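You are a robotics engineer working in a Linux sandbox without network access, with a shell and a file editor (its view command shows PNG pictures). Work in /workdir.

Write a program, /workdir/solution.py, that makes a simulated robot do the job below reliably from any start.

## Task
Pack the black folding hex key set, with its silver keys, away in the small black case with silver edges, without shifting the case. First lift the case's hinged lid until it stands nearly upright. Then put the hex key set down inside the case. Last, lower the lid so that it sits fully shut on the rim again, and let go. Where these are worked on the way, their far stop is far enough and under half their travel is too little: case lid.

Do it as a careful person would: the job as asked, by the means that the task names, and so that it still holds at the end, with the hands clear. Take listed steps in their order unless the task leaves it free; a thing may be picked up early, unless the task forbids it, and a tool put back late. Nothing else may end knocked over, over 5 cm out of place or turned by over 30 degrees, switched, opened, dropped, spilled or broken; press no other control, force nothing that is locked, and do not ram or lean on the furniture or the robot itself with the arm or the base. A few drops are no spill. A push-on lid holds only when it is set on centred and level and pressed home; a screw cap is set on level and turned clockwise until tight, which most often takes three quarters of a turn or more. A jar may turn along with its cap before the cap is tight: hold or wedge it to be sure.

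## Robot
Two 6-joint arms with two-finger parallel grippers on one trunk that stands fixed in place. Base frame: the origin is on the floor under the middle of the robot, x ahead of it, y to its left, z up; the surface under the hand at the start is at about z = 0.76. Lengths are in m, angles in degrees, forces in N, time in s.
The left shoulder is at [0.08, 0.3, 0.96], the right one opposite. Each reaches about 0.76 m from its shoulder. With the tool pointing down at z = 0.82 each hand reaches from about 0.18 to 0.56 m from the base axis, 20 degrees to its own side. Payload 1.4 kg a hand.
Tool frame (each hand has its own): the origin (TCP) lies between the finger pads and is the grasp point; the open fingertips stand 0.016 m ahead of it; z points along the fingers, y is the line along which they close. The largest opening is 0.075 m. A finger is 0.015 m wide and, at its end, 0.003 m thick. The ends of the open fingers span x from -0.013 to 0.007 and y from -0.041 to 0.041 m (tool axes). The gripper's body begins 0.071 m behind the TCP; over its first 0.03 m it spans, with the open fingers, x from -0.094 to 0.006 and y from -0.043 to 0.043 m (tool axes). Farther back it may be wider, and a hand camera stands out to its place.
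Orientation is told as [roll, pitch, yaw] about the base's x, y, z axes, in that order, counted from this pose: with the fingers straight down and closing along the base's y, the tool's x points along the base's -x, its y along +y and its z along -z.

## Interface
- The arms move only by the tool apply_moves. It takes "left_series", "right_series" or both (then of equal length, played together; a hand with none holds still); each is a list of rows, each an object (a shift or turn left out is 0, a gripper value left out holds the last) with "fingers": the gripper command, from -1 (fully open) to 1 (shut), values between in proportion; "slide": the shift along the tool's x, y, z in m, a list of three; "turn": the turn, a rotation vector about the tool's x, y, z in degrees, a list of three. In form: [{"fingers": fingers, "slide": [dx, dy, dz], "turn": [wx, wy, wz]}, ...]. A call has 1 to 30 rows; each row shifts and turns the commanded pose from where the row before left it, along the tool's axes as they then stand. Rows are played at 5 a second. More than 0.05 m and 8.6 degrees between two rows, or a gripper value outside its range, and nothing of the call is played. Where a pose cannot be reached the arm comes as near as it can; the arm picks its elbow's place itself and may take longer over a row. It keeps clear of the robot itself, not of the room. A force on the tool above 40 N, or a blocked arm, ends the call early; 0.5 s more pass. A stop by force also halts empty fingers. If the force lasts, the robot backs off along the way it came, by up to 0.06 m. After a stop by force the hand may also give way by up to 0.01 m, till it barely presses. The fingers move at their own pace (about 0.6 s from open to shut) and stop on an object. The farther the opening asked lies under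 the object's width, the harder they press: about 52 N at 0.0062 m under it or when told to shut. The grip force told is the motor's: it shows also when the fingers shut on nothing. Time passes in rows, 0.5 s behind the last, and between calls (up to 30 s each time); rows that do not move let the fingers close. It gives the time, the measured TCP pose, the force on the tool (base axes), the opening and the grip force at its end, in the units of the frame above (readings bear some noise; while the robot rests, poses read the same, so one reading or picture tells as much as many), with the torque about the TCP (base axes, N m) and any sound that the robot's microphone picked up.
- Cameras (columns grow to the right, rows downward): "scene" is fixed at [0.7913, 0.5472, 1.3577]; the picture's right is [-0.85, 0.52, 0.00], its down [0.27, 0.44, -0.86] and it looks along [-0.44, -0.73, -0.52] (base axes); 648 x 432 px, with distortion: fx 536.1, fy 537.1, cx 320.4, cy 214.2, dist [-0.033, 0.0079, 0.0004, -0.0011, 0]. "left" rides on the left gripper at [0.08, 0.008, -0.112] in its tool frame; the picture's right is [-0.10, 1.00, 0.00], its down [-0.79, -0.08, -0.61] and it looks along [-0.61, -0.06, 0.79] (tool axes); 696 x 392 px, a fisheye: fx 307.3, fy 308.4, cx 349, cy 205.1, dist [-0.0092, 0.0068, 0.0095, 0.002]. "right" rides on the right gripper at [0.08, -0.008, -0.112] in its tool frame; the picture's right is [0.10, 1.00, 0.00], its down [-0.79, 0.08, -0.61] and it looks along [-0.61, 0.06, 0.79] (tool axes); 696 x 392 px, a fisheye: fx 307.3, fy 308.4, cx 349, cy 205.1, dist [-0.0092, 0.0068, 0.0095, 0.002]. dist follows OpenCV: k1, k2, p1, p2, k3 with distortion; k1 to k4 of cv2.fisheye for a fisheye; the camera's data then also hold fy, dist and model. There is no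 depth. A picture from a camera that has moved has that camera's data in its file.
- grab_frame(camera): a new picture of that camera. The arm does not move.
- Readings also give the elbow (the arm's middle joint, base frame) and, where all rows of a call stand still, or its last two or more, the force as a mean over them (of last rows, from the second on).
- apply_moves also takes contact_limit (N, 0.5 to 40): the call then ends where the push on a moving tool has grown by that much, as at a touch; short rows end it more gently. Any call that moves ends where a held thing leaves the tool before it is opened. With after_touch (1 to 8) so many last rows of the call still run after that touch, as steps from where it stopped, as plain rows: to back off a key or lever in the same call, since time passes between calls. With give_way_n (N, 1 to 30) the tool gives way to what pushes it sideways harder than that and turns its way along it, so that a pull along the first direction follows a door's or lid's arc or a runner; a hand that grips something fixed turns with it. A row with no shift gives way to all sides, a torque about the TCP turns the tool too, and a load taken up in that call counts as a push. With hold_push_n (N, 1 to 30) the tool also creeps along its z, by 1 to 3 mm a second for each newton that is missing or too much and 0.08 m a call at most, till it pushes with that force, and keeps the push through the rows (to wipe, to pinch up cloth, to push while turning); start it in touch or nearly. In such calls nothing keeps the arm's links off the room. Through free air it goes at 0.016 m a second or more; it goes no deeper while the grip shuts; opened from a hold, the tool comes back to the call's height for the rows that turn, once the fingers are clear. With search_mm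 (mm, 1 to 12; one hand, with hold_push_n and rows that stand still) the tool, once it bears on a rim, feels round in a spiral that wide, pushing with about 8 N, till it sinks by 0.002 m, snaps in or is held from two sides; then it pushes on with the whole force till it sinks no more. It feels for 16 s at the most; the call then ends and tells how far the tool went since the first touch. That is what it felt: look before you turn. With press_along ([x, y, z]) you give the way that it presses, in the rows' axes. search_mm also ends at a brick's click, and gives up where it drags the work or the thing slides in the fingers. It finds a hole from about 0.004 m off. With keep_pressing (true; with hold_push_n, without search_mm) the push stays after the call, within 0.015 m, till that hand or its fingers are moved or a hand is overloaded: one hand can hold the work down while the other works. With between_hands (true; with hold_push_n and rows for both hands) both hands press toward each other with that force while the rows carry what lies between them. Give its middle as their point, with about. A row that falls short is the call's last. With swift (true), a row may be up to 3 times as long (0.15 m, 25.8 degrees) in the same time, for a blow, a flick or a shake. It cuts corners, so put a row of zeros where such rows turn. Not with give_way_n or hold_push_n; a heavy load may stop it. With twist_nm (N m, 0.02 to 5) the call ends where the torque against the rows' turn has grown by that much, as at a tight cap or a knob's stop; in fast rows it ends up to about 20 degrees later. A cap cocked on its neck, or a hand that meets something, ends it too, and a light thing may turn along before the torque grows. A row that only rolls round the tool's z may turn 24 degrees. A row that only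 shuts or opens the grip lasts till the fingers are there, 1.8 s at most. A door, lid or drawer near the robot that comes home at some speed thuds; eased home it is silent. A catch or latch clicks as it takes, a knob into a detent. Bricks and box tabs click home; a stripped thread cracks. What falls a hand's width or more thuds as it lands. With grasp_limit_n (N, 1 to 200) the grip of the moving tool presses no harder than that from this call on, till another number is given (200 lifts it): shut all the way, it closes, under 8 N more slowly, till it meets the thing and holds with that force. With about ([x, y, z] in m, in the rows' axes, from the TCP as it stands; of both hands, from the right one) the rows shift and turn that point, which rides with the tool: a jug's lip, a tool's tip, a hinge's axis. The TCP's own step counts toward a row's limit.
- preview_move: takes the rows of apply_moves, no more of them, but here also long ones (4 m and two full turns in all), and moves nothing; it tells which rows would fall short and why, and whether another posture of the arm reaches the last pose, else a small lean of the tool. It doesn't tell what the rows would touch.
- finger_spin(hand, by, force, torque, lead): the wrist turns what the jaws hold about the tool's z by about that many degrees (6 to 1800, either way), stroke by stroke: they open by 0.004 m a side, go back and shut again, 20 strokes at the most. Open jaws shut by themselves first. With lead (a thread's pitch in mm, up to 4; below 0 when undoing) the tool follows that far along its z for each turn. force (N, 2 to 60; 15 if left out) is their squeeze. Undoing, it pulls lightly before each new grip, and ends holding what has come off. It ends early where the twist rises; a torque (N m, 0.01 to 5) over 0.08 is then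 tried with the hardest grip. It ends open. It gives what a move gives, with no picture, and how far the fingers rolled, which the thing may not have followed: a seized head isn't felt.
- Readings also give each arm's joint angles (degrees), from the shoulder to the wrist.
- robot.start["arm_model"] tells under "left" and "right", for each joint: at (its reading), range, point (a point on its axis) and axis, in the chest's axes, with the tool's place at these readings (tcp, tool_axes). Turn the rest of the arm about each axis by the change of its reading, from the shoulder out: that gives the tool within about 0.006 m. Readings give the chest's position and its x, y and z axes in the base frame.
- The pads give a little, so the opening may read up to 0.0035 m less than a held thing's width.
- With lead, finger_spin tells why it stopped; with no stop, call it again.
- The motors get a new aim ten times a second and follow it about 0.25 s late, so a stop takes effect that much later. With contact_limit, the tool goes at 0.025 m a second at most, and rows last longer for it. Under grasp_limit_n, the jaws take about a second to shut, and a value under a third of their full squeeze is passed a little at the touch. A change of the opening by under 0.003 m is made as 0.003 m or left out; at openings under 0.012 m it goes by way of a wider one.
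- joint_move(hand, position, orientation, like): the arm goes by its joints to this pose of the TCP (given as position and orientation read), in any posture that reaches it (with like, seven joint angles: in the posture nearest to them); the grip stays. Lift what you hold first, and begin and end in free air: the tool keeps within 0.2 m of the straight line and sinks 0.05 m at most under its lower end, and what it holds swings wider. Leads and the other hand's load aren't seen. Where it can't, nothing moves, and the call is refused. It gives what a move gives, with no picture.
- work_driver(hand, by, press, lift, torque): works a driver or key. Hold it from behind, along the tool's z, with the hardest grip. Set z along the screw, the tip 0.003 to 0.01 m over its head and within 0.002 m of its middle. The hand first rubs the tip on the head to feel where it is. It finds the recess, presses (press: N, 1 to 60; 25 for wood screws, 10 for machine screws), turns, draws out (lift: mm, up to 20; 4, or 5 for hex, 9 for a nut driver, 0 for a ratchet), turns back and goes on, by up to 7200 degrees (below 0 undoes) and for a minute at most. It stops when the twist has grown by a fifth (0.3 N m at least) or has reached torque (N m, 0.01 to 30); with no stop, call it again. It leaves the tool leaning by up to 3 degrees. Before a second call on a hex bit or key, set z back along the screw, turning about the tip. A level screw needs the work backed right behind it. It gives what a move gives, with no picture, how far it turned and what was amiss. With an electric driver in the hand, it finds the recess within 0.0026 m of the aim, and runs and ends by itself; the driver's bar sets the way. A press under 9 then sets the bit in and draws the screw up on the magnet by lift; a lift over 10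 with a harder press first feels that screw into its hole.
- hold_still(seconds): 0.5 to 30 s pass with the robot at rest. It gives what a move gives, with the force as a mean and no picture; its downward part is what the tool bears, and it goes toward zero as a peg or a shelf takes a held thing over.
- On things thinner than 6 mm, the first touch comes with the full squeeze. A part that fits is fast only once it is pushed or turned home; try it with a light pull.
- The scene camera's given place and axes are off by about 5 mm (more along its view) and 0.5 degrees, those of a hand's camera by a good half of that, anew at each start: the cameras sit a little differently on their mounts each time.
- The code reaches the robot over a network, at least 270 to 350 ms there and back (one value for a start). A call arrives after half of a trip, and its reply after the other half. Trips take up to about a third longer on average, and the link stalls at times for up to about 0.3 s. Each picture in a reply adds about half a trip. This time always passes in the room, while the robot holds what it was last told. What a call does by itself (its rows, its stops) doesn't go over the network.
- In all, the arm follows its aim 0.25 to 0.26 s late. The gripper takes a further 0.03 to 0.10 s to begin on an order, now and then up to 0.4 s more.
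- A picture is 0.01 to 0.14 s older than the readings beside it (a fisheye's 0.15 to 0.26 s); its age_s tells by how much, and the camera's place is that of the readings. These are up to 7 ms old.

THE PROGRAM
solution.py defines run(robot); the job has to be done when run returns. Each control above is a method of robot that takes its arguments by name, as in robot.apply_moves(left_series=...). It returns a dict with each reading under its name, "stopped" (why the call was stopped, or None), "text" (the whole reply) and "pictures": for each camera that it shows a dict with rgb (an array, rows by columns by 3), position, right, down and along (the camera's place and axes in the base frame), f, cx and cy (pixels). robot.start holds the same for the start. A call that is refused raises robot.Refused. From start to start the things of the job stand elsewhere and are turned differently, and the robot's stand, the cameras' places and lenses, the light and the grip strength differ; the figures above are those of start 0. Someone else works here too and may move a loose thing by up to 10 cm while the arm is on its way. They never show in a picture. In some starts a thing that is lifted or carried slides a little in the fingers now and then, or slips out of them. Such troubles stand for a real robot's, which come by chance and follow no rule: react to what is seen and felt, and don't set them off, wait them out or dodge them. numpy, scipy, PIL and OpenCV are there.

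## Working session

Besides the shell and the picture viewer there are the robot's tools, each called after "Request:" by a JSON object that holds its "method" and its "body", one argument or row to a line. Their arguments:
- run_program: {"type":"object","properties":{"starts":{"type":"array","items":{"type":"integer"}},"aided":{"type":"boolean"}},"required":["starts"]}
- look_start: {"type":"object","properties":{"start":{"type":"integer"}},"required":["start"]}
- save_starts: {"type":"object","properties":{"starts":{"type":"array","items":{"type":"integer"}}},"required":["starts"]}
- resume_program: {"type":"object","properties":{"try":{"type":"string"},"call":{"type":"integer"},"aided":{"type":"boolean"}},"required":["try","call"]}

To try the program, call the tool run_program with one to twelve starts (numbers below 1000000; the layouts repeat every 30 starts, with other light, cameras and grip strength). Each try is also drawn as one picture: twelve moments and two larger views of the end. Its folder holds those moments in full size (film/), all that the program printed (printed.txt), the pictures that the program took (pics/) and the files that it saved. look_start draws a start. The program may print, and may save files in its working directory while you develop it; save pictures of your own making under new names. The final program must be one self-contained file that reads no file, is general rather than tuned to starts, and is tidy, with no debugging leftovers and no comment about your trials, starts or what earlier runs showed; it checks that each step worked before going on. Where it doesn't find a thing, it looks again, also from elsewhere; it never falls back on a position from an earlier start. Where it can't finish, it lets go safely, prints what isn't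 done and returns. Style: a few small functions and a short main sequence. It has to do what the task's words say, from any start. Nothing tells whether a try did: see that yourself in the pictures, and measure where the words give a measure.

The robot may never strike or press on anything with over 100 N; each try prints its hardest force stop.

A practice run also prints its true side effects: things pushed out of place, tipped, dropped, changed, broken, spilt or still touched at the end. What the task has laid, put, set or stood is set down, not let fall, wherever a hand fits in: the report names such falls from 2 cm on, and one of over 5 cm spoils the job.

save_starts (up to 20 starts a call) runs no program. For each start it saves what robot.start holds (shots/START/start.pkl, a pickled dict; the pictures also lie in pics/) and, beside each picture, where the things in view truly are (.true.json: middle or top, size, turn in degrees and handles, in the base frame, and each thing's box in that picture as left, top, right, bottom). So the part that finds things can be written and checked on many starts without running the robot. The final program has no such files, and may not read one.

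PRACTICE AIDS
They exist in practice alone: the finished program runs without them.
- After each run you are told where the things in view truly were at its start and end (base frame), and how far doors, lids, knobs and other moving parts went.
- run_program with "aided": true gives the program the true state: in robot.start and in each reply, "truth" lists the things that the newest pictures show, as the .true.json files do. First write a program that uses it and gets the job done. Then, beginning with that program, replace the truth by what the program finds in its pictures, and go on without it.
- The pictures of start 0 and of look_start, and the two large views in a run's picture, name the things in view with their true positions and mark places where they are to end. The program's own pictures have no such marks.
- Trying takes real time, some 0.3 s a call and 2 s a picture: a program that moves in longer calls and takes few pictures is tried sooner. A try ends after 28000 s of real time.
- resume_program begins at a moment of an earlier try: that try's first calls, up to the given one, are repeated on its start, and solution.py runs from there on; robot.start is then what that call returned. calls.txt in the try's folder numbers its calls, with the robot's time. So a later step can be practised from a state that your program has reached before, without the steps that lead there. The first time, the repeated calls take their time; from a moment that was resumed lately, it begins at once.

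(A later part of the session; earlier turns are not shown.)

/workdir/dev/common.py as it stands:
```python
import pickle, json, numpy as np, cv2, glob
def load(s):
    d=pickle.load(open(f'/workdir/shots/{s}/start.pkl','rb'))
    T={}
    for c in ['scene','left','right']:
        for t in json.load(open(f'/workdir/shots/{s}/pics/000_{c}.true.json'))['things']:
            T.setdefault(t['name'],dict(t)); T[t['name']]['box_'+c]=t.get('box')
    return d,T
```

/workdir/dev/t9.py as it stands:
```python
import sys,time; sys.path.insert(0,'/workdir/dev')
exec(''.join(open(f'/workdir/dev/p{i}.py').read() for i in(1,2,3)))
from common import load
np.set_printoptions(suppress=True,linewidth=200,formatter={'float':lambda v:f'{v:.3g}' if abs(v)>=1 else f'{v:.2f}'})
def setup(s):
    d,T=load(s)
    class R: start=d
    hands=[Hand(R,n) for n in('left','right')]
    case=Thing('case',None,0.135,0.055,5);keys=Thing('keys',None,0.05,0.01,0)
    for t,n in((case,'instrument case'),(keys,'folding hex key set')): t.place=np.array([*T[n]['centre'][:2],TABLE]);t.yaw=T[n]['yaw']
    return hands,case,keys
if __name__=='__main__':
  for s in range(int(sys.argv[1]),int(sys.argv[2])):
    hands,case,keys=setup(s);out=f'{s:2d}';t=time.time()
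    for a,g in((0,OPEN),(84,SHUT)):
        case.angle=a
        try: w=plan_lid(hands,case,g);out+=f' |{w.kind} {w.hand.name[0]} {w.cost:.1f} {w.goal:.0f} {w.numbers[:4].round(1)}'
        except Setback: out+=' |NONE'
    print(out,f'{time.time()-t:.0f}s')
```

```bash
cd /workdir; cat dev/p3.py; cat dev/p4.py
```

```text
# ---------------------------------------------------------------- plans

OPEN, SHUT = 86.0, -3.0
PINCH_GAP, PICK_GAP, RELEASE_GAP = 0.034, 0.05, 0.039
RAISED = shift(0.04 * Z)
GRASPS = np.array([[-0.035, -55, -1, -20], [0.035, 55, 1, 20]])
PLACINGS = np.array([[-90, -50, -180, -0.03, -0.02], [270, 50, 180, 0.03, 0.02]])
NO_PLAN = 10
SLACK, PINCH_FORCE = 0.0012, 4.5


def clearance(case, points, angle):
    """How far points are from the case and its lid; negative inside them."""
    gaps = []
    for T, low, high in ((case.pose, 0, RIM), (case.pose @ hinged(angle), RIM, LID_TOP)):
        d = np.abs(place(inv(T), points) - (low + high) / 2 * Z) - [*HALF, (high - low) / 2]
        gaps.append(norm(over(d), axis=-1) + np.minimum(d.max(-1), 0))
    return np.minimum(*gaps)


def lift_needed(case, points, margin, outside):
    """How far points, in the open case's frame, must be raised to be reached straight from above with this margin."""
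    u, v = np.abs(points[..., 0]) - HALF[0], points[..., 1]
    wall = np.maximum(u, np.abs(v) - HALF[1])
    level = np.where(wall < -0.004 - margin, FLOOR, np.where(wall < 0.002 + margin, RIM + margin, outside))
    lid = (u < 0.002 + margin) & (v > HINGE[1] - 0.08 * np.cos(np.radians(case.angle)) - margin) & (v < 0.06 + margin)
    return (np.where(lid, 0.172 + margin, level) - points[..., 2]).max(-1)


def over_case(case, points, margin):
    return (np.abs(place(inv(case.pose), points)[..., :2]) < HALF + margin).all(-1)


def stand_gap(points):
    return np.maximum(points[..., 0] - 0.215, points[..., 2] - 0.905)


def room(case, points):
    """How far points are from all that a travelling hand must keep clear of."""
    return np.minimum.reduce([clearance(case, points, case.angle), points[..., 2] - CLUTTER, stand_gap(points)])


def lowness(points):
    """A cost for hand points that come down among the other things on the top, or near the robot's stand."""
    lowest = points[..., 2].min(-1)
    return 20 * over(CLUTTER + 0.01 - lowest) + 2000 * over(TABLE + 0.02 - lowest) + 2000 * over(-stand_gap(points).min(-1))


def pointing(hand, target, heading, pitch, roll):
    """Tool axes for a heading that is counted from the line from the arm's base to the target."""
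    way = target - hand.root
    return rot(Z, np.degrees(np.arctan2(way[1], way[0])) + heading) @ rot(Y, 90 + pitch) @ rot(Z, roll)


def plan_path(hand, goal, case):
    """Joint angles that lead to the goal through free air: the arm is raised on the way as little as will do."""
    lifts = grid((0, 4, 8, 12, 17, 23, 30, 40), (0, 0.7, 1.2, -0.5))
    raised = lifts[:, :1] * (np.outer(lifts[:, 1], [0, 0, 1, 0, 0, 0]) - [0, 1, 0, 0, 0, 0])
    corners = [hand.read + 0 * raised, hand.read + raised, goal + raised, goal + 0 * raised]
    paths = np.concatenate([np.linspace(a, b, n, axis=1) for a, b, n in zip(corners, corners[1:], (12, 30, 12))], 1)
    at = place(hand.pose(paths), hand.points())
    free = room(case, at)
    wanted = np.minimum(*(free[:, [i]] + 0.5 * norm(at - at[:, [i]], axis=-1) for i in (0, -1))).clip(max=0.035)
    best = (1000 * over(wanted - free - 0.002).max((1, 2)) + 5 * strain(paths[:, 11:-11]).max(1) + lifts[:, 0] / 4).argmin()
    return [corner[best] for corner in corners[1:]] if best else [goal]


class Top:
    """The bench top as a picture shows it: where its wood is bare, but for the hex key set, and where it ends."""
    CELLS = grid(np.arange(200) * 0.004, np.arange(200) * 0.004 - 0.4, [TABLE])

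    def __init__(self, pic, keys):
        red, warm = pic.planes
        plain = cv2.erode(red, np.ones((2, 2))) > 0.72 * cv2.medianBlur(red.astype(np.uint8), 21)
        bare = pic.shows(pic.wood * plain * (warm > 0.5 * np.quantile(warm, 0.97)), self.CELLS)
        own = pic.covered(self.CELLS, [(KEYS_MASK, keys.pose @ shift(0.005 * k)) for k in (X, -X, Y, -Y)])
        self.spaces = 0.004 * distance_transform_edt((bare | own).reshape(200, 200))
        self.edges = ConvexHull(np.r_[self.CELLS[self.spaces.ravel() > 0.035], place(keys.pose, KEYS_POINTS) + 0.02 * (X - Y)][:, :2]).equations

    def space(self, points):
        """How far points are from anything but bare wood."""
        return map_coordinates(self.spaces, np.moveaxis((points - self.CELLS[0])[..., :2] / 0.004, -1, 0), order=1)

    def outside(self, points):
        """How far points are beyond the inner part of the top."""
        return over((points[..., :2] @ self.edges[:, :2].T + self.edges[:, 2]).max(-1))


def plan_view(hand, thing, case, top, near):
    """Joint angles, close to those near, from which the hand's camera has the whole thing in view.

    An open lid is seen partly from its side, which tells its angle. What the hand holds is kept out of the way and over the top.
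    """
    middle, points = thing.place + (thing.height + 0.0003 * thing.angle * (thing is case)) * Z, hand.points()
    best = 0.16 + thing.size * 0.75 + 0.0005 * thing.angle * (thing is case)

    def pose(x):
        R = pointing(hand, middle, *x[..., :3].T)
        sight = unit(np.sign(x[..., 4:]) * (hand.load is not None) * 0.55 * Y + [-0.29, 0, 0.96])
        return frame(R, middle - (R @ (hand.mount[:3, 3] + x[..., 3:4] * sight)[..., None])[..., 0])

    def cost(x):
        q, at = hand.joints(pose(x)), place(pose(x), points)
        sight = np.abs(unit(place(pose(x), hand.mount[:3, 3])[:, 0] - middle) @ (case.pose @ hinged(case.angle))[:3, :3])
        poor = 15 * (x[:, 3] - best) + (over(55 - x[:, 1]) / 20) ** 2 + 15 * over(sight[:, 2] - 0.8) * (thing is case)
        if hand.load is not None:
            poor += 80 * top.outside(pose(x)[:, :3, 3])
        elif thing is case and len(case.angles) > 1:
            poor += 12 * over(0.5 - sight[:, 0])
        return strain(q) + 300 * over(0.04 - room(case, at).min(-1)) + poor + (norm(q - near, axis=1) / 70) ** 2

    return hand.joints(pose(cheapest(cost, [-60, 25, -100, best, -1], [60, 88, 100, best + 0.15, 1], 2000)[1]))


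class LidWork:
    """A way to turn the lid: a point of the fingertips stays on a point of the lid, while the hand turns by a share of the lid's angle.

    The fingers pinch the tab by its sides, from the front or, to draw it, from behind the hinge; or, shut, they hook the tab
    from below, lift the lid's underside or push its top. The numbers are the hand's heading, pitch and roll, that share,
    which corner of the fingertips touches, and where along the lid or how far the fingers reach past the tab.
    """
    RANGES = {'pinch': ([-8, -30, 0, -0.5, -1, 0], [8, 88, 0, 1, 1, 0]),
              'draw': ([-8, -88, 0, -0.5, -1, 0], [8, -30, 0, 1, 1, 0.009]),
              'hook': ([-85, -5, -113, -0.3, -1, 0], [85, 60, 113, 0.7, 1, 0]),
              'lift': ([-85, -15, -113, -0.3, -1, -0.045], [85, 85, 113, 0.7, 1, 0.045]),
              'push': ([-85, 0, -113, -0.3, -1, -0.058], [85, 90, 113, 0.7, 1, 0.058])}
    SPOTS = {'pinch': [-0.04, -0.04, 0.1105], 'draw': [-0.04, -0.04, 0.1105], 'hook': [-0.04, -0.04, 0.097],
             'lift': [0, -0.025, 0.088], 'push': [0, -0.024, 0.113]}
    OUTWARD = {'pinch': [0, -0.5, 0.7], 'hook': [0, -1, -0.2], 'lift': [0, -1, -0.3], 'push': [0, 0, 1.5]}

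    def __init__(self, kind, hand, case, start, goal):
        self.kind, self.hand, self.case, self.start, self.goal = kind, hand, case, start, goal
        self.gap = PINCH_GAP if kind in ('pinch', 'draw') else 0
        self.cost, self.numbers = cheapest(self.costs, *self.RANGES[kind], 1000)
        self.numbers[4] = np.copysign(1, self.numbers[4])

    def adjust(self):
        """Fits the plan to the newest measure of the case."""
        self.start = self.case.angle
        self.cost, self.numbers = cheapest(self.costs, *around(self.numbers, *self.RANGES[self.kind]), 300)

    def contact(self, x):
        """The tool's axes at the start and the point of the fingertips."""
        if self.gap:
            R = rot(Z, self.case.yaw + x[..., 0]) @ rot(X, x[..., 1]) @ rot(Y, 180) @ rot(Z, np.where(x[..., 4] < 0, -90, 90))
            return R, [0.0045, 0, 0.013] - x[..., 5:] * Z
        return pointing(self.hand, self.case.place, *x[..., :3].T), np.where(x[..., 4:5] < 0, [-0.0055, 0, 0.0135], [0.0045, 0, 0.0135])

    def pose(self, angle, away=0.0, x=None):
        """The tool's pose at an angle of the lid, drawn back from the contact by a distance.

        A pinched tab is led a little outside its arc: pushing it toward the hinge would tip the light case.
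        """
        x = self.numbers if x is None else x
        (R, tip), lid = self.contact(x), self.case.pose @ hinged(angle)
        R = rot(-lid[:3, 0], x[..., 3] * (angle - self.start)) @ R
        slack = SLACK * min(abs(angle - self.start) / 6, 1) * (self.gap > 0 and angle > 15)
        spot = place(lid, self.SPOTS[self.kind] + x[..., 5:] * X * (self.gap == 0) - slack * Y).reshape(x.shape[:-1] + (3,))
        back = unit(R @ [-1, 0, -0.3] if self.kind == 'draw' else lid[:3, :3] @ self.OUTWARD[self.kind] - R[..., 2])
        return frame(R, spot - (R @ tip[..., None])[..., 0] + away * back)

    def progress(self):
        """The lid's angle that goes with where the hand is."""
        angles = np.arange(-6, 95.0)
        return angles[np.argmin([norm((self.pose(a) - self.hand.pose())[:3, 3]) for a in angles])]

    def costs(self, x):
        points, first, last = hand_points(self.gap), over(self.start), over(self.goal)
        wanted = np.minimum(0.12 * norm(points - self.contact(x)[1][..., None, :], axis=-1) - 0.004, 0.008)
        costs = []
        for angle, away in [(first, 0.04), (first, 0.02), (last, 0.035)] + [(a, 0) for a in np.linspace(first, last, 5)]:
            T = self.pose(angle, away, x)
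            at, axes = place(T, points), (self.case.pose @ hinged(angle))[:3, :3].T @ T[:, :3, :3]
            clash = over(wanted - clearance(self.case, at, angle)).max(-1)
            costs.append(strain(self.hand.joints(T)) + lowness(at) + 2000 * clash + self.awkward(axes, x))
        return np.max(costs, 0) + 0.5 * np.mean(costs, 0) + 0.3 * x[:, 3] ** 2 + 0.3 * (x[:, 5] / 0.05) ** 2

    def awkward(self, axes, x):
        """How badly the tool's axes, given in the lid's frame, suit the contact."""
        if self.gap:
            corner = unit(axes[:, :, 0] + axes[:, :, 2]) @ unit(Y - Z)
            own = 20 * over(axes[:, 1, 2] - 0.1) + 100 * (0.009 - x[:, 5]) + (self.start > 20) if self.kind == 'draw' else 3 * (self.goal > 60)
            return 1 + own + 1.2 * (1 - corner) ** 2 + 100 * over(0.1 - corner) + 0.5 * (x[:, 0] / 8) ** 2
        if self.kind == 'hook':
            return 2 + 10 * over(-axes[:, 2, 2] - 0.1) ** 2 + 10 * over(-axes[:, 2, 0] - 0.1) ** 2 + 3 * over(0.6 - axes[:, 1, 2])
        return (4 if self.kind == 'lift' else 2) * over(0.6 - axes[:, 2, 2] * (1 if self.kind == 'lift' else -1)) ** 2


def plan_lid(hands, case, goal, tried):
    """The first stroke of the easiest way to turn the lid to the goal in one or two; ways tried again and again give place."""
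    def strokes(start, end):
        suits = {'pinch': end > 20, 'draw': start < end, 'hook': start < end < 60, 'lift': 15 < start < end, 'push': end < start}
        return [LidWork(kind, hand, case, start, end) for kind in suits if suits[kind] for hand in hands]

    half = 0.55 * goal + 0.45 * case.angle
    rest = min(work.cost for work in strokes(half, goal)) + 0.5
    works = [work for work in strokes(case.angle, goal) + strokes(case.angle, half) if work.cost < NO_PLAN]
    return min(works, default=None, key=lambda work: work.cost + rest * (work.goal != goal) + over(tried.count((work.kind, work.hand)) - 1))


def grasp(x):
    """The tool over the hex key set, its fingertips just clear of the top.

    The numbers are the place along the set, the tilt toward an end, which way round the hand is and its lean to one side.
    """
    R = rot(Y, 180 + x[..., 1]) @ rot(Z, np.where(x[..., 2] < 0, 180, 0))
    tilt, lean = np.radians(np.abs(x[..., 1:2])), np.radians(np.abs(x[..., 3:4]))
    height = 0.0012 + 0.009 * np.cos(tilt) + 0.008 * np.sin(tilt) + 0.027 * np.sin(lean)
    return frame(R, x[..., :1] * X + height * Z - R @ [-0.001, 0, 0.007])


def pick_pose(lying, x):
    return lying @ about(rot(X, x[..., 3]), KEYS_MIDDLE) @ grasp(x)


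def held(roll, x):
    """The pose of the hex key set in the tool's frame, once the fingers have shut on it."""
    return inv(grasp(x)) @ rolled(roll)


def grasp_cost(x):
    """A cost for grasps that lean, and so hold badly, or that bring the fingers or the gripper's body too near the top."""
    heights = place(pick_pose(np.eye(4), x), hand_points(PICK_GAP))[..., 2]
    body = heights[..., FINGER_POINTS:].min(-1)
    return 2000 * (over(-heights.min(-1)) + over(0.012 - body)) + 60 * over(0.035 - body) + (x[..., 3] / 8) ** 2 + 0.3 * (x[..., 0] / 0.035) ** 2


def pick_cost(hand, case, lying, x):
    T = pick_pose(lying, x)
    blocked = over(lift_needed(case, place(inv(case.pose) @ T, hand_points(PICK_GAP)), 0.008, -1))
    return np.maximum(strain(hand.joints(T)), strain(hand.joints(RAISED @ T))) + 10 * (blocked > 0) + 100 * blocked + grasp_cost(x)


def placing(case, load, x):
    """The tool when the set is as deep in the case as it gets, the tool over the rim before that, and what it costs.

    The numbers are the set's heading, slope and roll, and where its middle is in the case. It must come to lie flat:
    so it is not left leaning on a wall, and neither the rim nor a finger that lies under it sends it tumbling.
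    """
    lying = frame(rot(Z, x[:, 0]) @ rot(Y, x[:, 1]) @ rot(X, x[:, 2]), x[:, 3:5] @ [X, Y]) @ shift(-KEYS_MIDDLE)
    T = lying @ inv(load)
    keys, own = place(lying, KEYS_POINTS), place(T, hand_points(RELEASE_GAP))
    alone = np.array([lift_needed(case, keys, margin, 0.2) for margin in (0.004, 0.008)])
    tight, easy = np.maximum(alone, [lift_needed(case, own, margin, 0.04) for margin in (0.003, 0.007)])
    lowest, askew = keys[np.arange(len(x)), keys[..., 2].argmin(1)], np.abs(np.sin(np.radians(x[:, 0])))
    fall, free_fall = tight - FLOOR - 0.01, tight + lowest[:, 2] - FLOOR
    space = HALF[0] - 0.004 + lowest[:, 0] * np.sign(lying[:, 0, 0] * x[:, 1])
    leaning = 200 * over(0.09 - space) + 8 * over(askew - 0.15) + 60 * over(askew - 0.33)
    tumbling = 5 * over(np.abs(T[:, 2, 1]) * np.hypot(x[:, 1], 20) + 110 * free_fall - 21)
    grazing = [200, 40] @ np.minimum(alone + lowest[:, 2] - FLOOR, 0.09) + 25 * np.minimum(easy - tight, 0.04)
    cost = 60 * fall + 40 * free_fall + 200 * over(fall - 0.04) + leaning + tumbling + grazing
    down, above = (case.pose @ shift(lift[:, None] * Z) @ T for lift in (tight, np.maximum(tight, RIM + 0.012 - lowest[:, 2])))
    return down, above, cost + 0.4 * (x[:, 2] / 90) ** 2 + lowness(place(down, hand_points(RELEASE_GAP)[FINGER_POINTS:]))


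def placing_cost(hand, case, load, x):
    down, above, cost = placing(case, load, x)
    return cost + np.maximum(strain(hand.joints(down)), strain(hand.joints(RAISED @ above)))


def best_hand(hands, cost, *bounds):
    """The least cost(hand, numbers), its numbers and its hand."""
    return min(((*cheapest(lambda x: cost(hand, x), *bounds), hand) for hand in hands), key=lambda plan: plan[0])


def plan_pick(hands, keys, case):
    """The cost, the numbers and the hand of the grasp from which the set can best be put into the case."""
    def cost(hand, x):
        return pick_cost(hand, case, keys.pose, x) + placing_cost(hand, case, held(keys.angle, x), x[:, 4:])

    return best_hand(hands, cost, *np.c_[GRASPS, PLACINGS], 40000)


def plan_regrasp(hands, keys, case, top):
    """How to lay the set on a bare place from which it is best put into the case: the whole cost, the hand, the grasp and the place."""
    def lying(x):
        return frame(rot(Z, x[..., 6]), keys.place + x[..., 4:6] @ [X, Y])

    def packing(hand, x):
        return grasp_cost(x) + placing_cost(hand, case, held(keys.angle, x), x[:, 4:])

    def moving(hand, x):
        free = top.space(place(lying(x), KEYS_POINTS)).min(-1)
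        there = pick_cost(hand, case, lying(x), x[:, :4] * [1, 1, 1, 0]) + pick_cost(second, case, lying(x), wanted)
        return pick_cost(hand, case, keys.pose, x) + there + 1000 * over(0.04 - free) + 30 * over(0.07 - free) + 5 * norm(x[:, 4:6], axis=1)

    last_cost, wanted, second = best_hand(hands, packing, *np.c_[GRASPS * [1, 0.8, 1, 0], PLACINGS], 40000)
    first_cost, x, first = best_hand(hands, moving, *np.c_[GRASPS, np.outer([-1, 1], [0.25, 0.4, 180])], 30000)
    return first_cost + last_cost, first, x, lying(x)
# ---------------------------------------------------------------- the job

LID_ANGLES = [0, 12, 25, 40, 55, 70, 84]
ROLLS = [0, 90, -90, 180]
AWKWARD, HOPELESS = 16, 65  # costs of putting the set in: a better grasp is sought above the first, and needed above the second


class Bench:
    """The two hands and the two things, with the ways to get about and to look for them."""

    def __init__(self, robot):
        self.robot, self.hands = robot, [Hand(robot, name) for name in ('left', 'right')]
        self.case = Thing('case', lambda T, a: [(BODY, T), (LID, T @ hinged(a))], 0.135, 0.055, 5)
        self.keys = Thing('hex key set', lambda T, a: [(KEYS, T @ rolled(a))], 0.05, 0.01, 0)
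        self.top = None
        self.tried, self.alarms = [], 0  # in the present step: the strokes begun, and the close looks that failed
        self.released = False  # whether the hex key set has left the fingers over the case

    def travel(self, hand, goal):
        """Takes a hand to joint angles, once the other one is out of the way."""
        for mover, q in [(other, PARKED) for other in self.hands if other is not hand] + [(hand, goal)]:
            if norm(mover.aim - q) > 0.1:
                for corner in [q] if self.case.place is None else plan_path(mover, q, self.case):
                    mover.jump(corner)

    def park(self):
        self.travel(self.hands[1], PARKED)

    def hiding(self, thing):
        """What stands in the way of a look at a thing."""
        if thing is self.case:
            return []
        return [([slab(HIDDEN, (0, RIM), 0.004)], self.case.pose), ([slab(HIDDEN, (RIM, LID_TOP), 0.004)], self.case.pose @ hinged(self.case.angle))]

    def scene(self):
        self.park()
        return Picture(self.robot.grab_frame(camera='scene')['pictures']['scene'])

    def views(self):
        """Pictures to search, with their doubt and mask: of the whole scene, then of the hands' cameras from several places."""
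        yield self.scene(), 0.5, []
        for shoulder, elbow, pitch in ((-5, 95, 45), (20, 65, 50)):
            for heading in (45, 20):
                for hand in self.hands:
                    self.travel(hand, np.array([-hand.side * heading, shoulder, elbow, pitch, 0, 0]))
                    yield hand.picture(), 3, hand.mask()

    def spot(self, thing, pic, doubt, mask):
        """Searches one picture for a thing."""
        score, x = max((thing.search(pic, angle, doubt, mask + self.hiding(thing)) for angle in thing.angles), key=lambda result: result[0])
        if score < (0.55 if thing is self.case else 0.68):
            return False
        thing.place, thing.yaw, thing.angle = x[:3], x[3], x[7]
        return True

    def find(self, thing):
        if not any(self.spot(thing, *view) for view in self.views()):
            raise Setback(f'the {thing.name} was not found')

    def survey(self, hand, thing, near=None):
        """Measures a thing with a hand's camera; if it has gone from its place, finds it anew and has the step start again."""
        if hand.load is None and near is not None:
            hand.grip(WIDE)
        self.travel(hand, plan_view(hand, thing, self.case, self.top, hand.read if near is None else hand.joints(near)))
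        if (hand.look(thing, 0.012, thing.angles if hand.load is None else [thing.angle], self.hiding(thing)) or 0) < SEEN:
            if not self.spot(thing, hand.picture(), 2, hand.mask()):
                self.find(thing)
            raise Setback(f'the {thing.name} was not where it had been')

    def confirm(self, hand, thing):
        """Measures a thing once more from close by. Less is asked of such a look each time that it has sent the hand back."""
        score = hand.look(thing, 0.003, [thing.angle], self.hiding(thing))
        if score is not None and score < SEEN - 0.12 * self.alarms:
            self.alarms += 1
            raise Setback(f'the {thing.name} was not clearly seen from close by')

    def recover(self):
        """Notes a lost load, frees the fingers and draws the hands back from their work."""
        for hand in self.hands:
            if hand.load is not None:
                hand.note(self.robot.hold_still(seconds=1))
            if hand.load is not None and hand.gap < EMPTY:
                self.released = over_case(self.case, place(hand.pose() @ hand.load, KEYS_MIDDLE), 0.01)[0]
                hand.load, self.keys.angles = None, ROLLS
            if hand.load is None and EMPTY < hand.gap < PINCH_GAP - 0.003:
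                hand.grip(PINCH_GAP)
            while hand.way_out:
                hand.move(hand.way_out.pop(), 0.01)


def find_things(bench):
    """Finds both things, and notes where other things lie that must not be taken for the hex key set later."""
    case, keys = bench.case, bench.keys
    bench.find(case)
    bench.find(keys)
    pic, both = bench.scene(), bench.hiding(keys) + [(KEYS_MASK, keys.pose @ shift(0.012 * k)) for k in (X, -X, Y, -Y)]
    bench.top = Top(pic, keys)
    keys.may_be = lambda at: on_top(at) & ~over_case(case, at, 0.01) & (pic.covered(at, both) | ~pic.shows(pic.wood == 0, at))
    return True


def swing(work):
    """Carries the lid along its arc in steps, each one aimed a little beyond where the hand has got to."""
    case, hand = work.case, work.hand
    for _ in range(int(abs(work.goal - case.angle) / 6) + 5):
        angle = case.angle + np.clip(work.goal - case.angle, -6, 6)
        hand.way_out = [work.pose(angle, 0.035)]
        hand.move(work.pose(angle), 0.003)
        case.angle = over(work.progress())
        if abs(work.goal - case.angle) < 1.5:
            return


def turn_lid(bench, goal, tolerance):
    """Turns the lid toward the goal in one stroke; tells whether it is then seen to be there."""
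    case = bench.case
    work = plan_lid(bench.hands, case, goal, bench.tried)
    if work is None:
        bench.find(case)
        raise Setback('the lid is out of reach')
    hand, tolerance = work.hand, tolerance * (1 + 0.15 * len(bench.tried))
    bench.tried.append((work.kind, hand))
    bench.survey(hand, case, work.pose(case.angle))
    if abs(case.angle - work.start) > 10:
        return abs(case.angle - over(goal)) < tolerance
    work = LidWork(work.kind, hand, case, case.angle, work.goal)
    if work.cost > NO_PLAN:
        raise Setback('the lid is out of reach')
    hand.grip(work.gap)
    bench.travel(hand, hand.joints(work.pose(case.angle, 0.04)))
    hand.way_out = [hand.pose()]
    for away in (0.025, 0.013):
        hand.move(work.pose(case.angle, away))
        bench.confirm(hand, case)
        work.adjust()
    hand.move(work.pose(case.angle, 0.007), 0.004, tries=2)
    hand.move(work.pose(case.angle, -0.003 if work.kind == 'draw' else -0.001), 0.003)
    case.angles = LID_ANGLES
    if work.gap:
        hand.grip(0, force=PINCH_FORCE)
        if not 0.016 < hand.gap < 0.024:
            raise Setback('the fingers missed the tab')
    swing(work)
    bench.recover()
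    bench.survey(hand, case)
    return abs(case.angle - over(goal)) < tolerance


def take_keys(bench, hand, x):
    """Takes the hex key set up with this grasp."""
    case, keys = bench.case, bench.keys

    def above(height):
        return shift(height * Z) @ pick_pose(keys.pose, x)

    if pick_cost(hand, case, keys.pose, x[None])[0] - grasp_cost(x) > NO_PLAN:
        raise Setback('the hex key set is out of reach')
    hand.grip(PICK_GAP)
    bench.travel(hand, hand.joints(above(0.05)))
    hand.way_out = [hand.pose()]
    for height in (0.04, 0.025):
        hand.move(above(height), tries=2)
        bench.confirm(hand, keys)
    hand.move(above(0), 0.004, tries=2)
    hand.grip(0)
    if not 0.015 < hand.gap < 0.036:
        raise Setback('the fingers missed the hex key set')
    hand.load, hand.rest, keys.place = held(keys.angle, x), hand.pose(), None
    bench.recover()


def lay_back(bench):
    """Sets what a hand holds down on the top, at its resting place."""
    for hand in bench.hands:
        if hand.load is not None:
            bench.travel(hand, hand.joints(RAISED @ hand.rest))
            hand.way_out = [RAISED @ hand.rest]
            hand.move(hand.rest, 0.004, tries=2)
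            hand.grip(PICK_GAP)
            hand.load = None
            bench.recover()


def lay_handy(bench):
    """Where no grasp takes the set well into the case, moves it to a bare place from which one does."""
    case, keys = bench.case, bench.keys
    if keys.place is not None and (direct := plan_pick(bench.hands, keys, case)[0]) > AWKWARD:
        cost, hand, x, lying = plan_regrasp(bench.hands, keys, case, Top(bench.scene(), keys))
        if cost < 0.6 * direct:
            bench.survey(hand, keys, pick_pose(keys.pose, x))
            lying[2, 3] = keys.place[2]
            take_keys(bench, hand, x)
            hand.rest = lying @ grasp(x)
    lay_back(bench)
    return True


def pick_keys(bench):
    """Takes the hex key set up with the hand and the grasp that suit the case best."""
    case, keys = bench.case, bench.keys
    if keys.place is None:
        bench.find(keys)
    _, x, hand = plan_pick(bench.hands, keys, case)
    bench.survey(hand, keys, pick_pose(keys.pose, x))
    take_keys(bench, hand, plan_pick([hand], keys, case)[1])
    return hand


def lower_keys(bench, hand):
    """Lowers the held set as deep into the case as the hand gets, and lets go."""
    case = bench.case

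    def plan(bounds):
        hand.look_at_load()
        cost, x = cheapest(lambda x: placing_cost(hand, case, hand.load, x), *bounds, 10000)
        down, above, _ = placing(case, hand.load, x[None])
        if cost > HOPELESS or strain(hand.joints(np.r_[down, above])).max() > NO_PLAN:
            bench.recover()
            lay_back(bench)
            raise Setback('the set cannot be put in as it is held')
        return x, down[0], above[0]

    x, down, above = plan(PLACINGS)
    bench.survey(hand, case, above)
    x, down, above = plan(PLACINGS)
    bench.travel(hand, hand.joints(RAISED @ above))
    for height in 0.035, 0.015, 0:
        hand.way_out = [RAISED @ above]
        hand.move(shift(height * Z) @ above, tries=2)
        bench.confirm(hand, case)
        x, down, above = plan(around(x, *PLACINGS))
    hand.way_out = [RAISED @ above, above]
    for share in 0, 0.5, 1:
        hand.move(above + share * (down - above), 0.004, tries=2)
    hand.grip(RELEASE_GAP)
    hand.load, bench.keys.angles, bench.released = None, ROLLS, True
    bench.recover()


def put_keys(bench):
    """Puts the hex key set into the case; tells whether it is then gone from the top."""
    if not bench.released:
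        if bench.case.angle < OPEN - 12:
            lay_back(bench)
            turn_lid(bench, OPEN, 6)
            return False
        lower_keys(bench, next((hand for hand in bench.hands if hand.load is not None), None) or pick_keys(bench))
    bench.released = not bench.spot(bench.keys, *next(bench.views()))
    return bench.released


def clear_hands(bench):
    lay_back(bench)
    bench.park()
    return True


def attempt(bench, task, step, *arguments):
    """Repeats a step until it has been seen to work; tells whether it has."""
    bench.tried, bench.alarms = [], 0
    for _ in range(8):
        try:
            bench.recover()
            if step(bench, *arguments):
                return True
        except Setback as setback:
            print(f'{task}: {setback}')
    return False


STEPS = [('finding the things', find_things), ('opening the lid', turn_lid, OPEN, 6), ('laying the hex key set ready', lay_handy),
         ('putting the hex key set in', put_keys), ('shutting the lid', turn_lid, SHUT, 2.5)]


def run(robot):
    bench, steps = Bench(robot), list(STEPS)
    while steps and attempt(bench, *steps[0]):
        steps.pop(0)
    if not attempt(bench, 'clearing the hands', clear_hands):
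        steps.append(('clearing the hands',))
    if steps:
        print('not done:', ', '.join(step[0] for step in steps))
```

```bash
cd /workdir; cat dev/d1.py; cat dev/t42.py; cat dev/t44.py; cat dev/rs.py; cat dev/sl.py
```

```text
# ======== debugging wrapper
import pickle, time, traceback
np.set_printoptions(suppress=True,linewidth=200,formatter={'float':lambda v:f'{v:.1f}'})
VIEWS=[];LAST={};FIRST={};LOG=open('log.txt','w')
def log(*a):
    print(f"[{LAST.get('n',0)}]",*a,file=LOG,flush=True)
def draw(pic,scene,size=400,gamma=0.6,span=3,text=''):
    e=Outline(pic,scene)
    if len(e.plane)<2:
        im=cv2.resize(pic.data['rgb'][:,:,::-1].copy(),(size,size));cv2.putText(im,text,(4,14),0,0.5,(255,255,0),1);return im
    uv,normal=e.pixels(scene);off,clear=e.offsets(uv,normal,span)
    m=(uv.min(0)+uv.max(0))/2;S=min(size*0.75/np.ptp(uv,axis=0).max(),5)
    M=np.array([[S,0,size/2-m[0]*S],[0,S,size/2-m[1]*S]])
    im=cv2.warpAffine(pic.data['rgb'][:,:,::-1].copy(),M,(size,size),flags=cv2.INTER_CUBIC)
    im=(255*(im/255.)**gamma).astype(np.uint8)
    for a,o,c in zip(uv*S+M[:,2],off,clear): cv2.circle(im,tuple(int(round(v)) for v in a),1,(0,255,0) if c>0.5 and abs(o)<1.2 else (255,0,0),-1)
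    cv2.putText(im,text,(4,14),0,0.5,(255,255,0),1)
    return im
def sheet():
    ims=list(VIEWS)
    while len(ims)%6: ims.append(ims[0]*0)
    cv2.imwrite('views.png',np.vstack([np.hstack(ims[i:i+6]) for i in range(0,len(ims),6)]))
def tr(n): return LAST.get('truth',{}).get(n)
def state():
    c,l,k=tr('instrument case'),tr('case lid'),tr('folding hex key set')
    if not c or not l: return ''
    f=FIRST.setdefault('c',c)
    s=f"lid {l['now']:.0f} case {((np.array(c['centre'])-f['centre'])*1000@rot(Z,f['yaw']))} y{c['yaw']-f['yaw']:.0f}"
    if k: s+=f" hex {((np.array(k['centre'])-c['centre'])*1000@rot(Z,c['yaw']))+[0,0,45]} y{(k['yaw']-c['yaw']+180)%360-180:.0f} t{k['tilt']}"
    return s
class Spy:
    def __init__(self,robot): self.r=robot;self.start=robot.start;self.Refused=robot.Refused
    def __getattr__(self,n):
        def f(**k):
            try: r=getattr(self.r,n)(**k)
            except self.Refused as e: LAST['n']=LAST.get('n',0)+1;log('REFUSED',n,e);raise
            LAST['n']=LAST.get('n',0)+1
            if 'truth' in r: LAST.setdefault('truth',{}).update({t['name']:t for t in r['truth']})
            if n!='grab_frame': LAST['reply']=r
            else: LAST['pic']=r['pictures'][k['camera']]
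            if r.get('stopped'): log('STOP',r['stopped'])
            if 'short' in r.get('text','') or 'sound' in r.get('text','').lower(): log('TEXT',[l for l in r['text'].split('\n') if 'short' in l or 'sound' in l.lower()])
            return r
        return f
_best_fit=best_fit;FITS=[]
def best_fit(pic,model,*a,**k):
    r=_best_fit(pic,model,*a,**k);FITS.append((r[0],r[1],pic,model(r[1]),a[0]));return r
def shown(tag):
    if not FITS: log(tag,'out of view',state());return
    q,x,pic,model,prior=max(FITS,key=lambda f:f[0]);others=sorted((round(f[0],2) for f in FITS),reverse=True)[1:2];FITS.clear()
    VIEWS.append(draw(pic,model,320,text=f"{LAST['n']} {tag} {q:.2f}"))
    d=(x-prior)*([1e3]*3+[1]*(len(x)-3))
    log(tag,f'q{q:.2f}',d,f'a{x[-1]:.1f}' if len(x)==8 else '',state())
def wrap(cls,name,after):
    old=getattr(cls,name)
    def new(self,*a,**k):
        r=old(self,*a,**k);after(self,r,*a,**k);return r
    setattr(cls,name,new)
LOOKS=[];_look=Hand.look
def _keep(h,t,d,angles,others=()):
    rec=dict(hand={k:np.copy(v) if isinstance(v,np.ndarray) else v for k,v in vars(h).items() if k not in('robot','way_out')},thing=(t.name,t.place.copy(),t.yaw,t.angle),doubt=d,angles=list(angles),others=[T for _,T in others])
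    r=_look(h,t,d,angles,others);rec.update(n=LAST['n'],data={k:v for k,v in LAST['pic'].items() if k!='rgb'},truth=dict(LAST.get('truth',{})),score=r,after=(t.place.copy(),t.yaw,t.angle));LOOKS.append(rec);return r
Hand.look=_keep
wrap(Hand,'look',lambda h,r,t,d,*a,**k:shown(f'{h.name[0]} {t.name[:4]} {d*1000:.0f}'))
wrap(Hand,'look_at_load',lambda h,r:shown(f'{h.name[0]} load'))
wrap(Hand,'grip',lambda h,r,g,**k:log(h.name[0],'grip',g,k,'->',h.gap,state()))
wrap(Hand,'move',lambda h,r,T,*a,**k:log('  move',(h.pose()-T)[:3,3]*1000,f'{h.gap*1000:.1f}',np.array(LAST['reply'][h.name+'_force']),state()))
wrap(Bench,'travel',lambda b,r,h,q:log(h.name[0],'travel',q.round(),(h.read-q).round(1),f'OUT {b.top.outside(h.pose()[:3,3])*1e3:.0f}' if h.load is not None else ''))
def _searched(t,r,pic,angle,doubt,mask):
    log('search',t.name,angle,f'q{r[0]:.2f}',None if r[1] is None else r[1]*[1e3,1e3,1e3,1,1,1,1,1])
    if r[1] is not None: VIEWS.append(draw(pic,t.model(lambda v:about(rot(v),pic.eye),mask)(r[1]),320,text=f"{LAST['n']} search {r[0]:.2f}"))
wrap(Thing,'search',_searched)
_plan_lid=plan_lid
def plan_lid(*a):
    w=_plan_lid(*a)
    if w: log('plan',w.kind,w.hand.name,f'{w.cost:.1f}',w.goal,w.numbers*[1,1,1,1,1,1e3])
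    return w
_plan_pick=plan_pick
def plan_pick(h,k,c):
    r=_plan_pick(h,k,c);log('pickplan',r[2].name,f'{r[0]:.1f}',r[1]*[1e3,1,1,1,1,1,1,1e3,1e3]);return r
_plan_regrasp=plan_regrasp
def plan_regrasp(*a):
    r=_plan_regrasp(*a);log('regrasp',f'{r[0]:.1f}',r[1].name,r[2]*[1e3,1,1,1,1e3,1e3,1]);return r
_placing=placing
def placing(case,load,x):
    r=_placing(case,load,x)
    if len(x)==1:
        L=inv(case.pose)@r[0][0]@load;s=f"{x[0]*[1,1,1,1e3,1e3]} low {place(L,KEYS_POINTS)[:,2].min()*1e3:.0f} mid {place(L,KEYS_MIDDLE)[0]*1e3}"
        if LAST.get('pl')!=s: log('placing',s);LAST['pl']=s
    return r
JL=[]
def _jl(kind):
    def f(h,r,*a,**k): JL.append((h.name,kind,h.aim.copy(),h.read.copy(),np.array(a[0][-1] if kind=='f' else a[0]),np.r_[LAST['reply'][h.name+'_force'],LAST['reply'][h.name+'_wrist_torque']],h.gap,h.load is not None))
    return f
wrap(Hand,'follow',_jl('f'));wrap(Hand,'jump',_jl('j'))
_print=print
def print(*a,**k):
    if 'file' not in k: log('SAY',*a)
    if 'file' in k or 'not done' in str(a[0]) or 'Trace' in str(a[0]) or 'File' in str(a[0]): _print(*a,**k)
_run=run
def run(robot):
    try: _run(Spy(robot))
    except Exception: print(traceback.format_exc()[-600:])
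    log('end',state());sheet();pickle.dump(JL,open('joints.pkl','wb'));pickle.dump(LOOKS,open('looks.pkl','wb'))
from drop import *
from common import load as ld
for s in map(int,sys.argv[1:]):
    hands,case,keys=setup(s);case.angle=86
    for h in hands: h.offsets=SAG
    def rep(tag):
        c,x,h=plan_pick(hands,keys,case);load=held(0,x);down,above,pc=placing(case,load,x[None,4:]);T=inv(case.pose)@down[0]
        print(s,tag,h.name[0],f'{c:.1f} {pc[0]:.1f} low {place(T@load,KEYS_POINTS)[:,2].min()*1e3:.0f}',(x*[1e3,1,1,1,1,1,1,1e3,1e3]).round().astype(int),trial(T,load),flush=True);return c
    if rep('')>12:
        c,h,x,lying=plan_regrasp(hands,keys,case,Picture(ld(s)[0]['pictures']['scene']));keys.place,keys.yaw=lying[:3,3],x[6];rep(f'   staged {c:.1f}')
import sys
exec(open('/workdir/dev/t9.py').read().split("if __name__")[0])
for s in range(int(sys.argv[1]),int(sys.argv[2])):
    hands,case,keys=setup(s);out=f'{s:2d} {case.place[0]*1e3:.0f} y{case.yaw:.0f}';t=time.time()
    for a,g in((0,OPEN),(45,OPEN),(68,OPEN)):
        case.angle=a
        try: w=plan_lid(hands,case,g,[]);out+=f' |{w.kind} {w.hand.name[0]} {w.cost:.1f} g{w.goal:.0f} p{w.numbers[1]:.0f}'+(f' x{w.numbers[5]*1e3:.0f}' if w.kind=='lift' else '')
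        except Setback: out+=' |NONE'
    print(out,flush=True)
# short summary of runs: strokes, messages, placing and end
import sys,re,subprocess
for f in sys.argv[1:]:
    s=subprocess.run(['python3','/workdir/dev/sl.py',f],capture_output=True,text=True).stdout.strip().split('\n')
    print(s[0],'|'.join(x.strip() for x in s[1:-1]));L=open(f+'/log.txt').read().split('\n');pl=''
    for i,l in enumerate(L):
        if 'placing' in l: pl=l
        if re.search('SAY (?!opening|shutting)|REFUSED|TEXT|regrasp',l): print('   ',l[:130])
        if 'grip 0.039' in l:
            b=re.search('lid .*',L[i-1]);a=re.search('lid .*',l);print('   ',pl,'\n       before',b and b[0],'\n       after ',a and a[0])
    print('   ',s[-1])
# stroke summary of a log
import sys,re,numpy as np
for f in sys.argv[1:]:
    print('==',f);L=open(f+'/log.txt').read().split('\n');cur=None;rows=[]
    def st(l):
        m=re.search(r'lid (\S+) case \[(.*?)\] y(\S+)',l)
        return m and (float(m[1]),np.array(m[2].split(),float),float(m[3]))
    def flush():
        global cur
        if cur and cur['s']:
            s=cur['s'];a,b=s[0],s[-1]
            print(f" {cur['n']} {cur['p']} {a[0]:.0f}->{b[0]:.0f} d{(b[1]-a[1])[:2].round()} y{b[2]-a[2]:.0f} z{max(x[1][2] for x in s):.0f}",' '.join(cur['e']))
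        cur=None
    for l in L:
        m=re.match(r'\[(\d+)\] plan (\w+) (\w)\w+ (\S+) (\S+) \[(.*)\]',l)
        if m:
            if cur and len(cur['s'])>2: flush()
            v=m[6].split();cur=dict(n=m[1],p=f"{m[2]} {m[3]} p{float(v[1]):.0f} s{v[3]} g{float(m[5]):.0f}",s=[],e=[])
        elif re.match(r'\[\d+\] (CYCLE|end|Trace|search hex|pickplan)',l):
            flush()
            if 'CYCLE' in l: print(l[:30])
            elif 'end' in l or 'Trace' in l: print(l[:200])
        elif cur:
            s=st(l)
            if s: cur['s'].append(s)
            if 'SAY' in l: cur['e'].append('['+re.sub(r'stopped in row \d+ \(\w+ hand\): |; the comm.*','',l.split(': ',1)[1])[:40]+']')
    flush()
```

```bash
cd /workdir/dev; export OMP_NUM_THREADS=1 OPENBLAS_NUM_THREADS=1; cat drop.py | head -80; sed -i "s/plan_regrasp(hands,keys,case,Picture(ld(s)\[0\]\['pictures'\]\['scene'\]))/plan_regrasp(hands,keys,case,Top(Picture(ld(s)[0]['pictures']['scene']),keys))/" t42.py; (timeout 550 python3 t42.py 0 1 2 3 4 5 6 7 8 9 10 11 12 13 14 > /tmp/a.txt 2>&1 & timeout 550 python3 t42.py 15 16 17 18 19 20 21 22 23 24 25 26 27 28 29 > /tmp/b.txt 2>&1; wait); cat /tmp/a.txt /tmp/b.txt
```

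```text
# own rough model of the set falling into the case (case frame)
from t9 import *
import mujoco
def mesh(n,pts): return f'<mesh name="{n}" vertex="{" ".join(f"{v:.5f}" for v in np.ravel(pts))}"/>'
def build(mu):
    A=[];F={}
    for s in(-1,1):
        tip = grid((0.0073, -0.0042), (0, s * 0.0025), [0.0135]);mid = grid((0.0078, -0.033), (s * 0.0003, s * 0.0069), [-0.015]);top=grid((0.0085, -0.075), (s * 0.0008, s * 0.0216), [-0.052])
        A+=[mesh(f'a{s}',np.r_[tip,mid]),mesh(f'b{s}',np.r_[mid,top])]
        F[s]=f'<body mocap="true"><geom type="mesh" mesh="a{s}" friction="1.2"/><geom type="mesh" mesh="b{s}" friction="1"/></body>'
        o=[(-0.046, 0.003), (-0.043, 0), (0.042, 0), (0.047, 0.005), (0.047, 0.0135), (0.042, 0.0185), (-0.043, 0.0185), (-0.046, 0.0155)]
        A.append(mesh(f's{s}',[(x, s * y, z) for x, z in o for y in (0.0113, 0.0154)]))
    A.append(mesh('k',np.r_[grid([0.0434], (-0.0095, 0.0095), (0.006, 0.0173)), grid([-0.009], [0.0095], (0.0295, 0.0325)),grid([-0.029], [-0.0095], (0.02, 0.025))]))
    W=''.join(f'<geom type="box" pos="{p}" size="{s}"/>' for p,s in[('0 0 -0.006','.0675 .0376 .01'),('.0655 0 .045','.002 .0376 .045'),('-.0655 0 .045','.002 .0376 .045'),('0 .0356 .045','.0675 .002 .045'),('0 -.0356 .045','.0675 .002 .045'),('.003 .048 .128','.0675 .01 .0376')])
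    x=f'''<mujoco><option timestep="0.001" cone="elliptic" impratio="5"/><default><geom friction="{mu}" solref="0.006 1"/></default><asset>{"".join(A)}</asset><worldbody><geom type="plane" size="1 1 1"/>{W}{F[-1]}{F[1]}
<body><freejoint/><geom type="mesh" mesh="s-1" mass=".015"/><geom type="mesh" mesh="s1" mass=".015"/><geom type="box" pos="0.001 0 .00125" size=".0405 .0144 .00125" mass=".01"/><geom type="mesh" mesh="k" mass=".05"/></body></worldbody></mujoco>'''
    m=mujoco.MjModel.from_xml_string(x);return m,mujoco.MjData(m)
MS=[build(mu) for mu in(0.4,0.7,1.0)]
quat=lambda R:Rotation.from_matrix(R).as_quat()[[3,0,1,2]]
def drop(T,load,k=1,gap=RELEASE_GAP):
    """T: tool in the case's frame. Gives the top of the set at the end (9 if outside)."""
    m,d=MS[k];mujoco.mj_resetData(m,d);L=T@load;d.qpos[:3]=L[:3,3];d.qpos[3:]=quat(L[:3,:3])
    for t in np.arange(0,2.0,0.004):
        g=min(0.0316+0.1*t,gap)
        for i,s in enumerate((-1,1)): d.mocap_pos[i]=T[:3,3]+s*g/2*T[:3,1]+Z*0.08*max(t-0.8,0);d.mocap_quat[i]=quat(T[:3,:3]) if t==0 else d.mocap_quat[i]
        mujoco.mj_step(m,d,4)
        if t>0.3 and abs(d.qvel).max()<0.002 and d.qpos[2]<0.03: break
    L=frame(Rotation.from_quat(d.qpos[3:][[1,2,3,0]]).as_matrix(),d.qpos[:3]);P=place(L,KEYS_POINTS)
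    return P[:,2].max() if (abs(place(L,KEYS_MIDDLE)[0,:2])<HALF).all() else 9
def trial(T,load,n=24,sp=0.003,sa=2,gap=RELEASE_GAP):
    o=[]
    for i in range(n):
        E=shift(RANDOM.normal(0,sp,3))@about(rot(RANDOM.normal(0,sa,3)),T[:3,3])
        o.append(drop(E@T,about(rot(Y,RANDOM.normal(0,3)),0.007*Z)@load,i%3,gap))
    o=np.array(o);return f'flat {(o<0.05).mean():.2f} lean {((o>=0.05)&(o<0.088)).mean():.2f} block {((o>=0.088)&(o<9)).mean():.2f} out {(o==9).mean():.2f}'
if __name__=='__main__':
  for s in map(int,sys.argv[1:]):
    hands,case,keys=setup(s);case.angle=86
    for h in hands: h.offsets=SAG
    for rep in range(2):
        c,x,h=plan_pick(hands,keys,case);load=held(0,x);down,above,pc=placing(case,load,x[None,4:]);T=inv(case.pose)@down[0]
        print(s,h.name[0],f'{c:.1f} low {place(T@load,KEYS_POINTS)[:,2].min()*1e3:.0f}',(x*[1e3,1,1,1,1,1,1,1e3,1e3]).round().astype(int),trial(T,load),flush=True)
0  r 6.9 4.6 low 21 [ 33  43   0  -8  -1 -29  19   6   6] flat 1.00 lean 0.00 block 0.00 out 0.00
1  l 5.3 4.1 low 14 [-34  -3  -1   7   0  49  15  11   2] flat 1.00 lean 0.00 block 0.00 out 0.00
2  r 9.8 9.0 low 35 [ 35 -32   1  -4   2 -29  13  -3   3] flat 1.00 lean 0.00 block 0.00 out 0.00
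3  r 3.9 3.6 low 10 [ 35   4   1  -1 178 -47 -14   8   3] flat 1.00 lean 0.00 block 0.00 out 0.00
4  l 13.2 11.2 low 39 [ 29 -20   1  -9 175 -37 -30   1  -4] flat 0.75 lean 0.25 block 0.00 out 0.00
4    staged 9.1 r 5.9 4.7 low 18 [-34  -4   0   0  -5  44  14  11  -2] flat 1.00 lean 0.00 block 0.00 out 0.00
5  r 4.3 2.8 low 8 [-35 -19  -1  -9 176  45 -16 -14   2] flat 1.00 lean 0.00 block 0.00 out 0.00
6  r 5.0 3.3 low 12 [-34 -35   1   6 174  34 -11   3   2] flat 0.88 lean 0.12 block 0.00 out 0.00
7  l 8.7 7.9 low 29 [-35  25  -1   6 181  39 -13  -9  -1] flat 0.96 lean 0.04 block 0.00 out 0.00
8  l 37.7 36.3 low 121 [-24  37  -1  -4  10  50 -14   8  -1] flat 0.71 lean 0.12 block 0.17 out 0.00
8    staged 35.6 l 35.0 33.9 low 113 [-35  36   0   0  11  49 -14  13  -2] flat 0.83 lean 0.12 block 0.04 out 0.00
9  l 55.5 53.6 low 149 [ -9 -41   0   4 199 -50   9  -8   1] flat 0.54 lean 0.46 block 0.00 out 0.00
9    staged 12.0 r 7.9 7.0 low 20 [-35  13  -1  -1 182  50  -7 -14  -3] flat 1.00 lean 0.00 block 0.00 out 0.00
10  r 13.1 11.9 low 45 [ 35 -37   0   6   0 -29   8   3  -7] flat 1.00 lean 0.00 block 0.00 out 0.00
10    staged 14.5 r 10.1 8.7 low 25 [-34  18   0   5 181  47  -6  -1  -5] flat 0.79 lean 0.21 block 0.00 out 0.00
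11  l 8.8 7.7 low 24 [ 34 -15   0  -5 173 -49 -21  13   0] flat 0.96 lean 0.04 block 0.00 out 0.00
12  r 4.4 4.0 low 20 [-29  -9  -1   4   2  30  14   5   4] flat 1.00 lean 0.00 block 0.00 out 0.00
13  l 10.5 9.0 low 36 [ 28 -31   1   9   8 -32   7   2  -3] flat 1.00 lean 0.00 block 0.00 out 0.00
14  l 10.4 8.5 low 41 [-32 -42   1  -3  -5  15  25  -3   2] flat 1.00 lean 0.00 block 0.00 out 0.00
15  l 9.5 8.6 low 38 [ 32 -35   1  -6 172 -23  -7   3  -1] flat 1.00 lean 0.00 block 0.00 out 0.00
16  l 3.7 3.2 low 10 [ 34  13   1   4   1 -50  15  -8   0] flat 0.88 lean 0.12 block 0.00 out 0.00
17  l 14.1 12.0 low 39 [ 35 -28   1   8  10 -36  31  -7   0] flat 0.92 lean 0.08 block 0.00 out 0.00
17    staged 56.7 r 13.7 12.3 low 39 [ 30 -20   0   3 179 -48 -25   7  -5] flat 0.79 lean 0.21 block 0.00 out 0.00
18  r 11.2 8.6 low 39 [-32  37  -1  12 186  21 -10   2   1] flat 1.00 lean 0.00 block 0.00 out 0.00
19  r 8.3 6.3 low 39 [-35 -37   1   9   1  11  14  -6   3] flat 1.00 lean 0.00 block 0.00 out 0.00
20  r 26.1 25.3 low 89 [-35 -37   1   3   5 -34  -4 -11  -4] flat 1.00 lean 0.00 block 0.00 out 0.00
20    staged 27.0 r 26.3 23.2 low 78 [-22 -25   0 -11  -1 -47   2 -16  -9] flat 1.00 lean 0.00 block 0.00 out 0.00
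21  r 4.7 4.1 low 21 [ 31  36  -1   4  -5 -28  11   6   2] flat 1.00 lean 0.00 block 0.00 out 0.00
22  r 7.1 7.0 low 41 [-17 -10   0  -2 178  10 -14  -2   5] flat 1.00 lean 0.00 block 0.00 out 0.00
23  l 46.5 43.3 low 121 [ 20 -36   0 -11 -21 -50 -13 -14  -4] flat 0.92 lean 0.00 block 0.08 out 0.00
23    staged 34.8 r 33.2 31.3 low 89 [ 35  39   1   1 180 -48 180 -14 -10] flat 0.46 lean 0.54 block 0.00 out 0.00
24  l 11.1 8.4 low 48 [34 38 -1 11  0 -5 16 -3  3] flat 1.00 lean 0.00 block 0.00 out 0.00
25  r 31.3 30.0 low 97 [  5  36  -1   6 183  50   5 -16  -8] flat 1.00 lean 0.00 block 0.00 out 0.00
25    staged 32.6 r 32.5 31.2 low 106 [ 35 -23   1  -1  -2 -47 -14 -12  -7] flat 0.88 lean 0.08 block 0.04 out 0.00
26  r 9.6 8.4 low 51 [24 29  0  5  0 -3 13 -6  2] flat 1.00 lean 0.00 block 0.00 out 0.00
27  l 7.4 6.7 low 22 [ 31 -11   1  -4 171 -49  -7  12  -2] flat 1.00 lean 0.00 block 0.00 out 0.00
28  l 45.4 35.2 low 117 [-24 -46   0  19   2 -45  -1 -12   2] flat 1.00 lean 0.00 block 0.00 out 0.00
28    staged 23.9 r 11.0 10.5 low 33 [-24  16   0  -1 186  48  -4 -16  -5] flat 1.00 lean 0.00 block 0.00 out 0.00
29  r 5.8 4.5 low 26 [-30 -23   1  -8   4  22  10   8   2] flat 1.00 lean 0.00 block 0.00 out 0.00
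```

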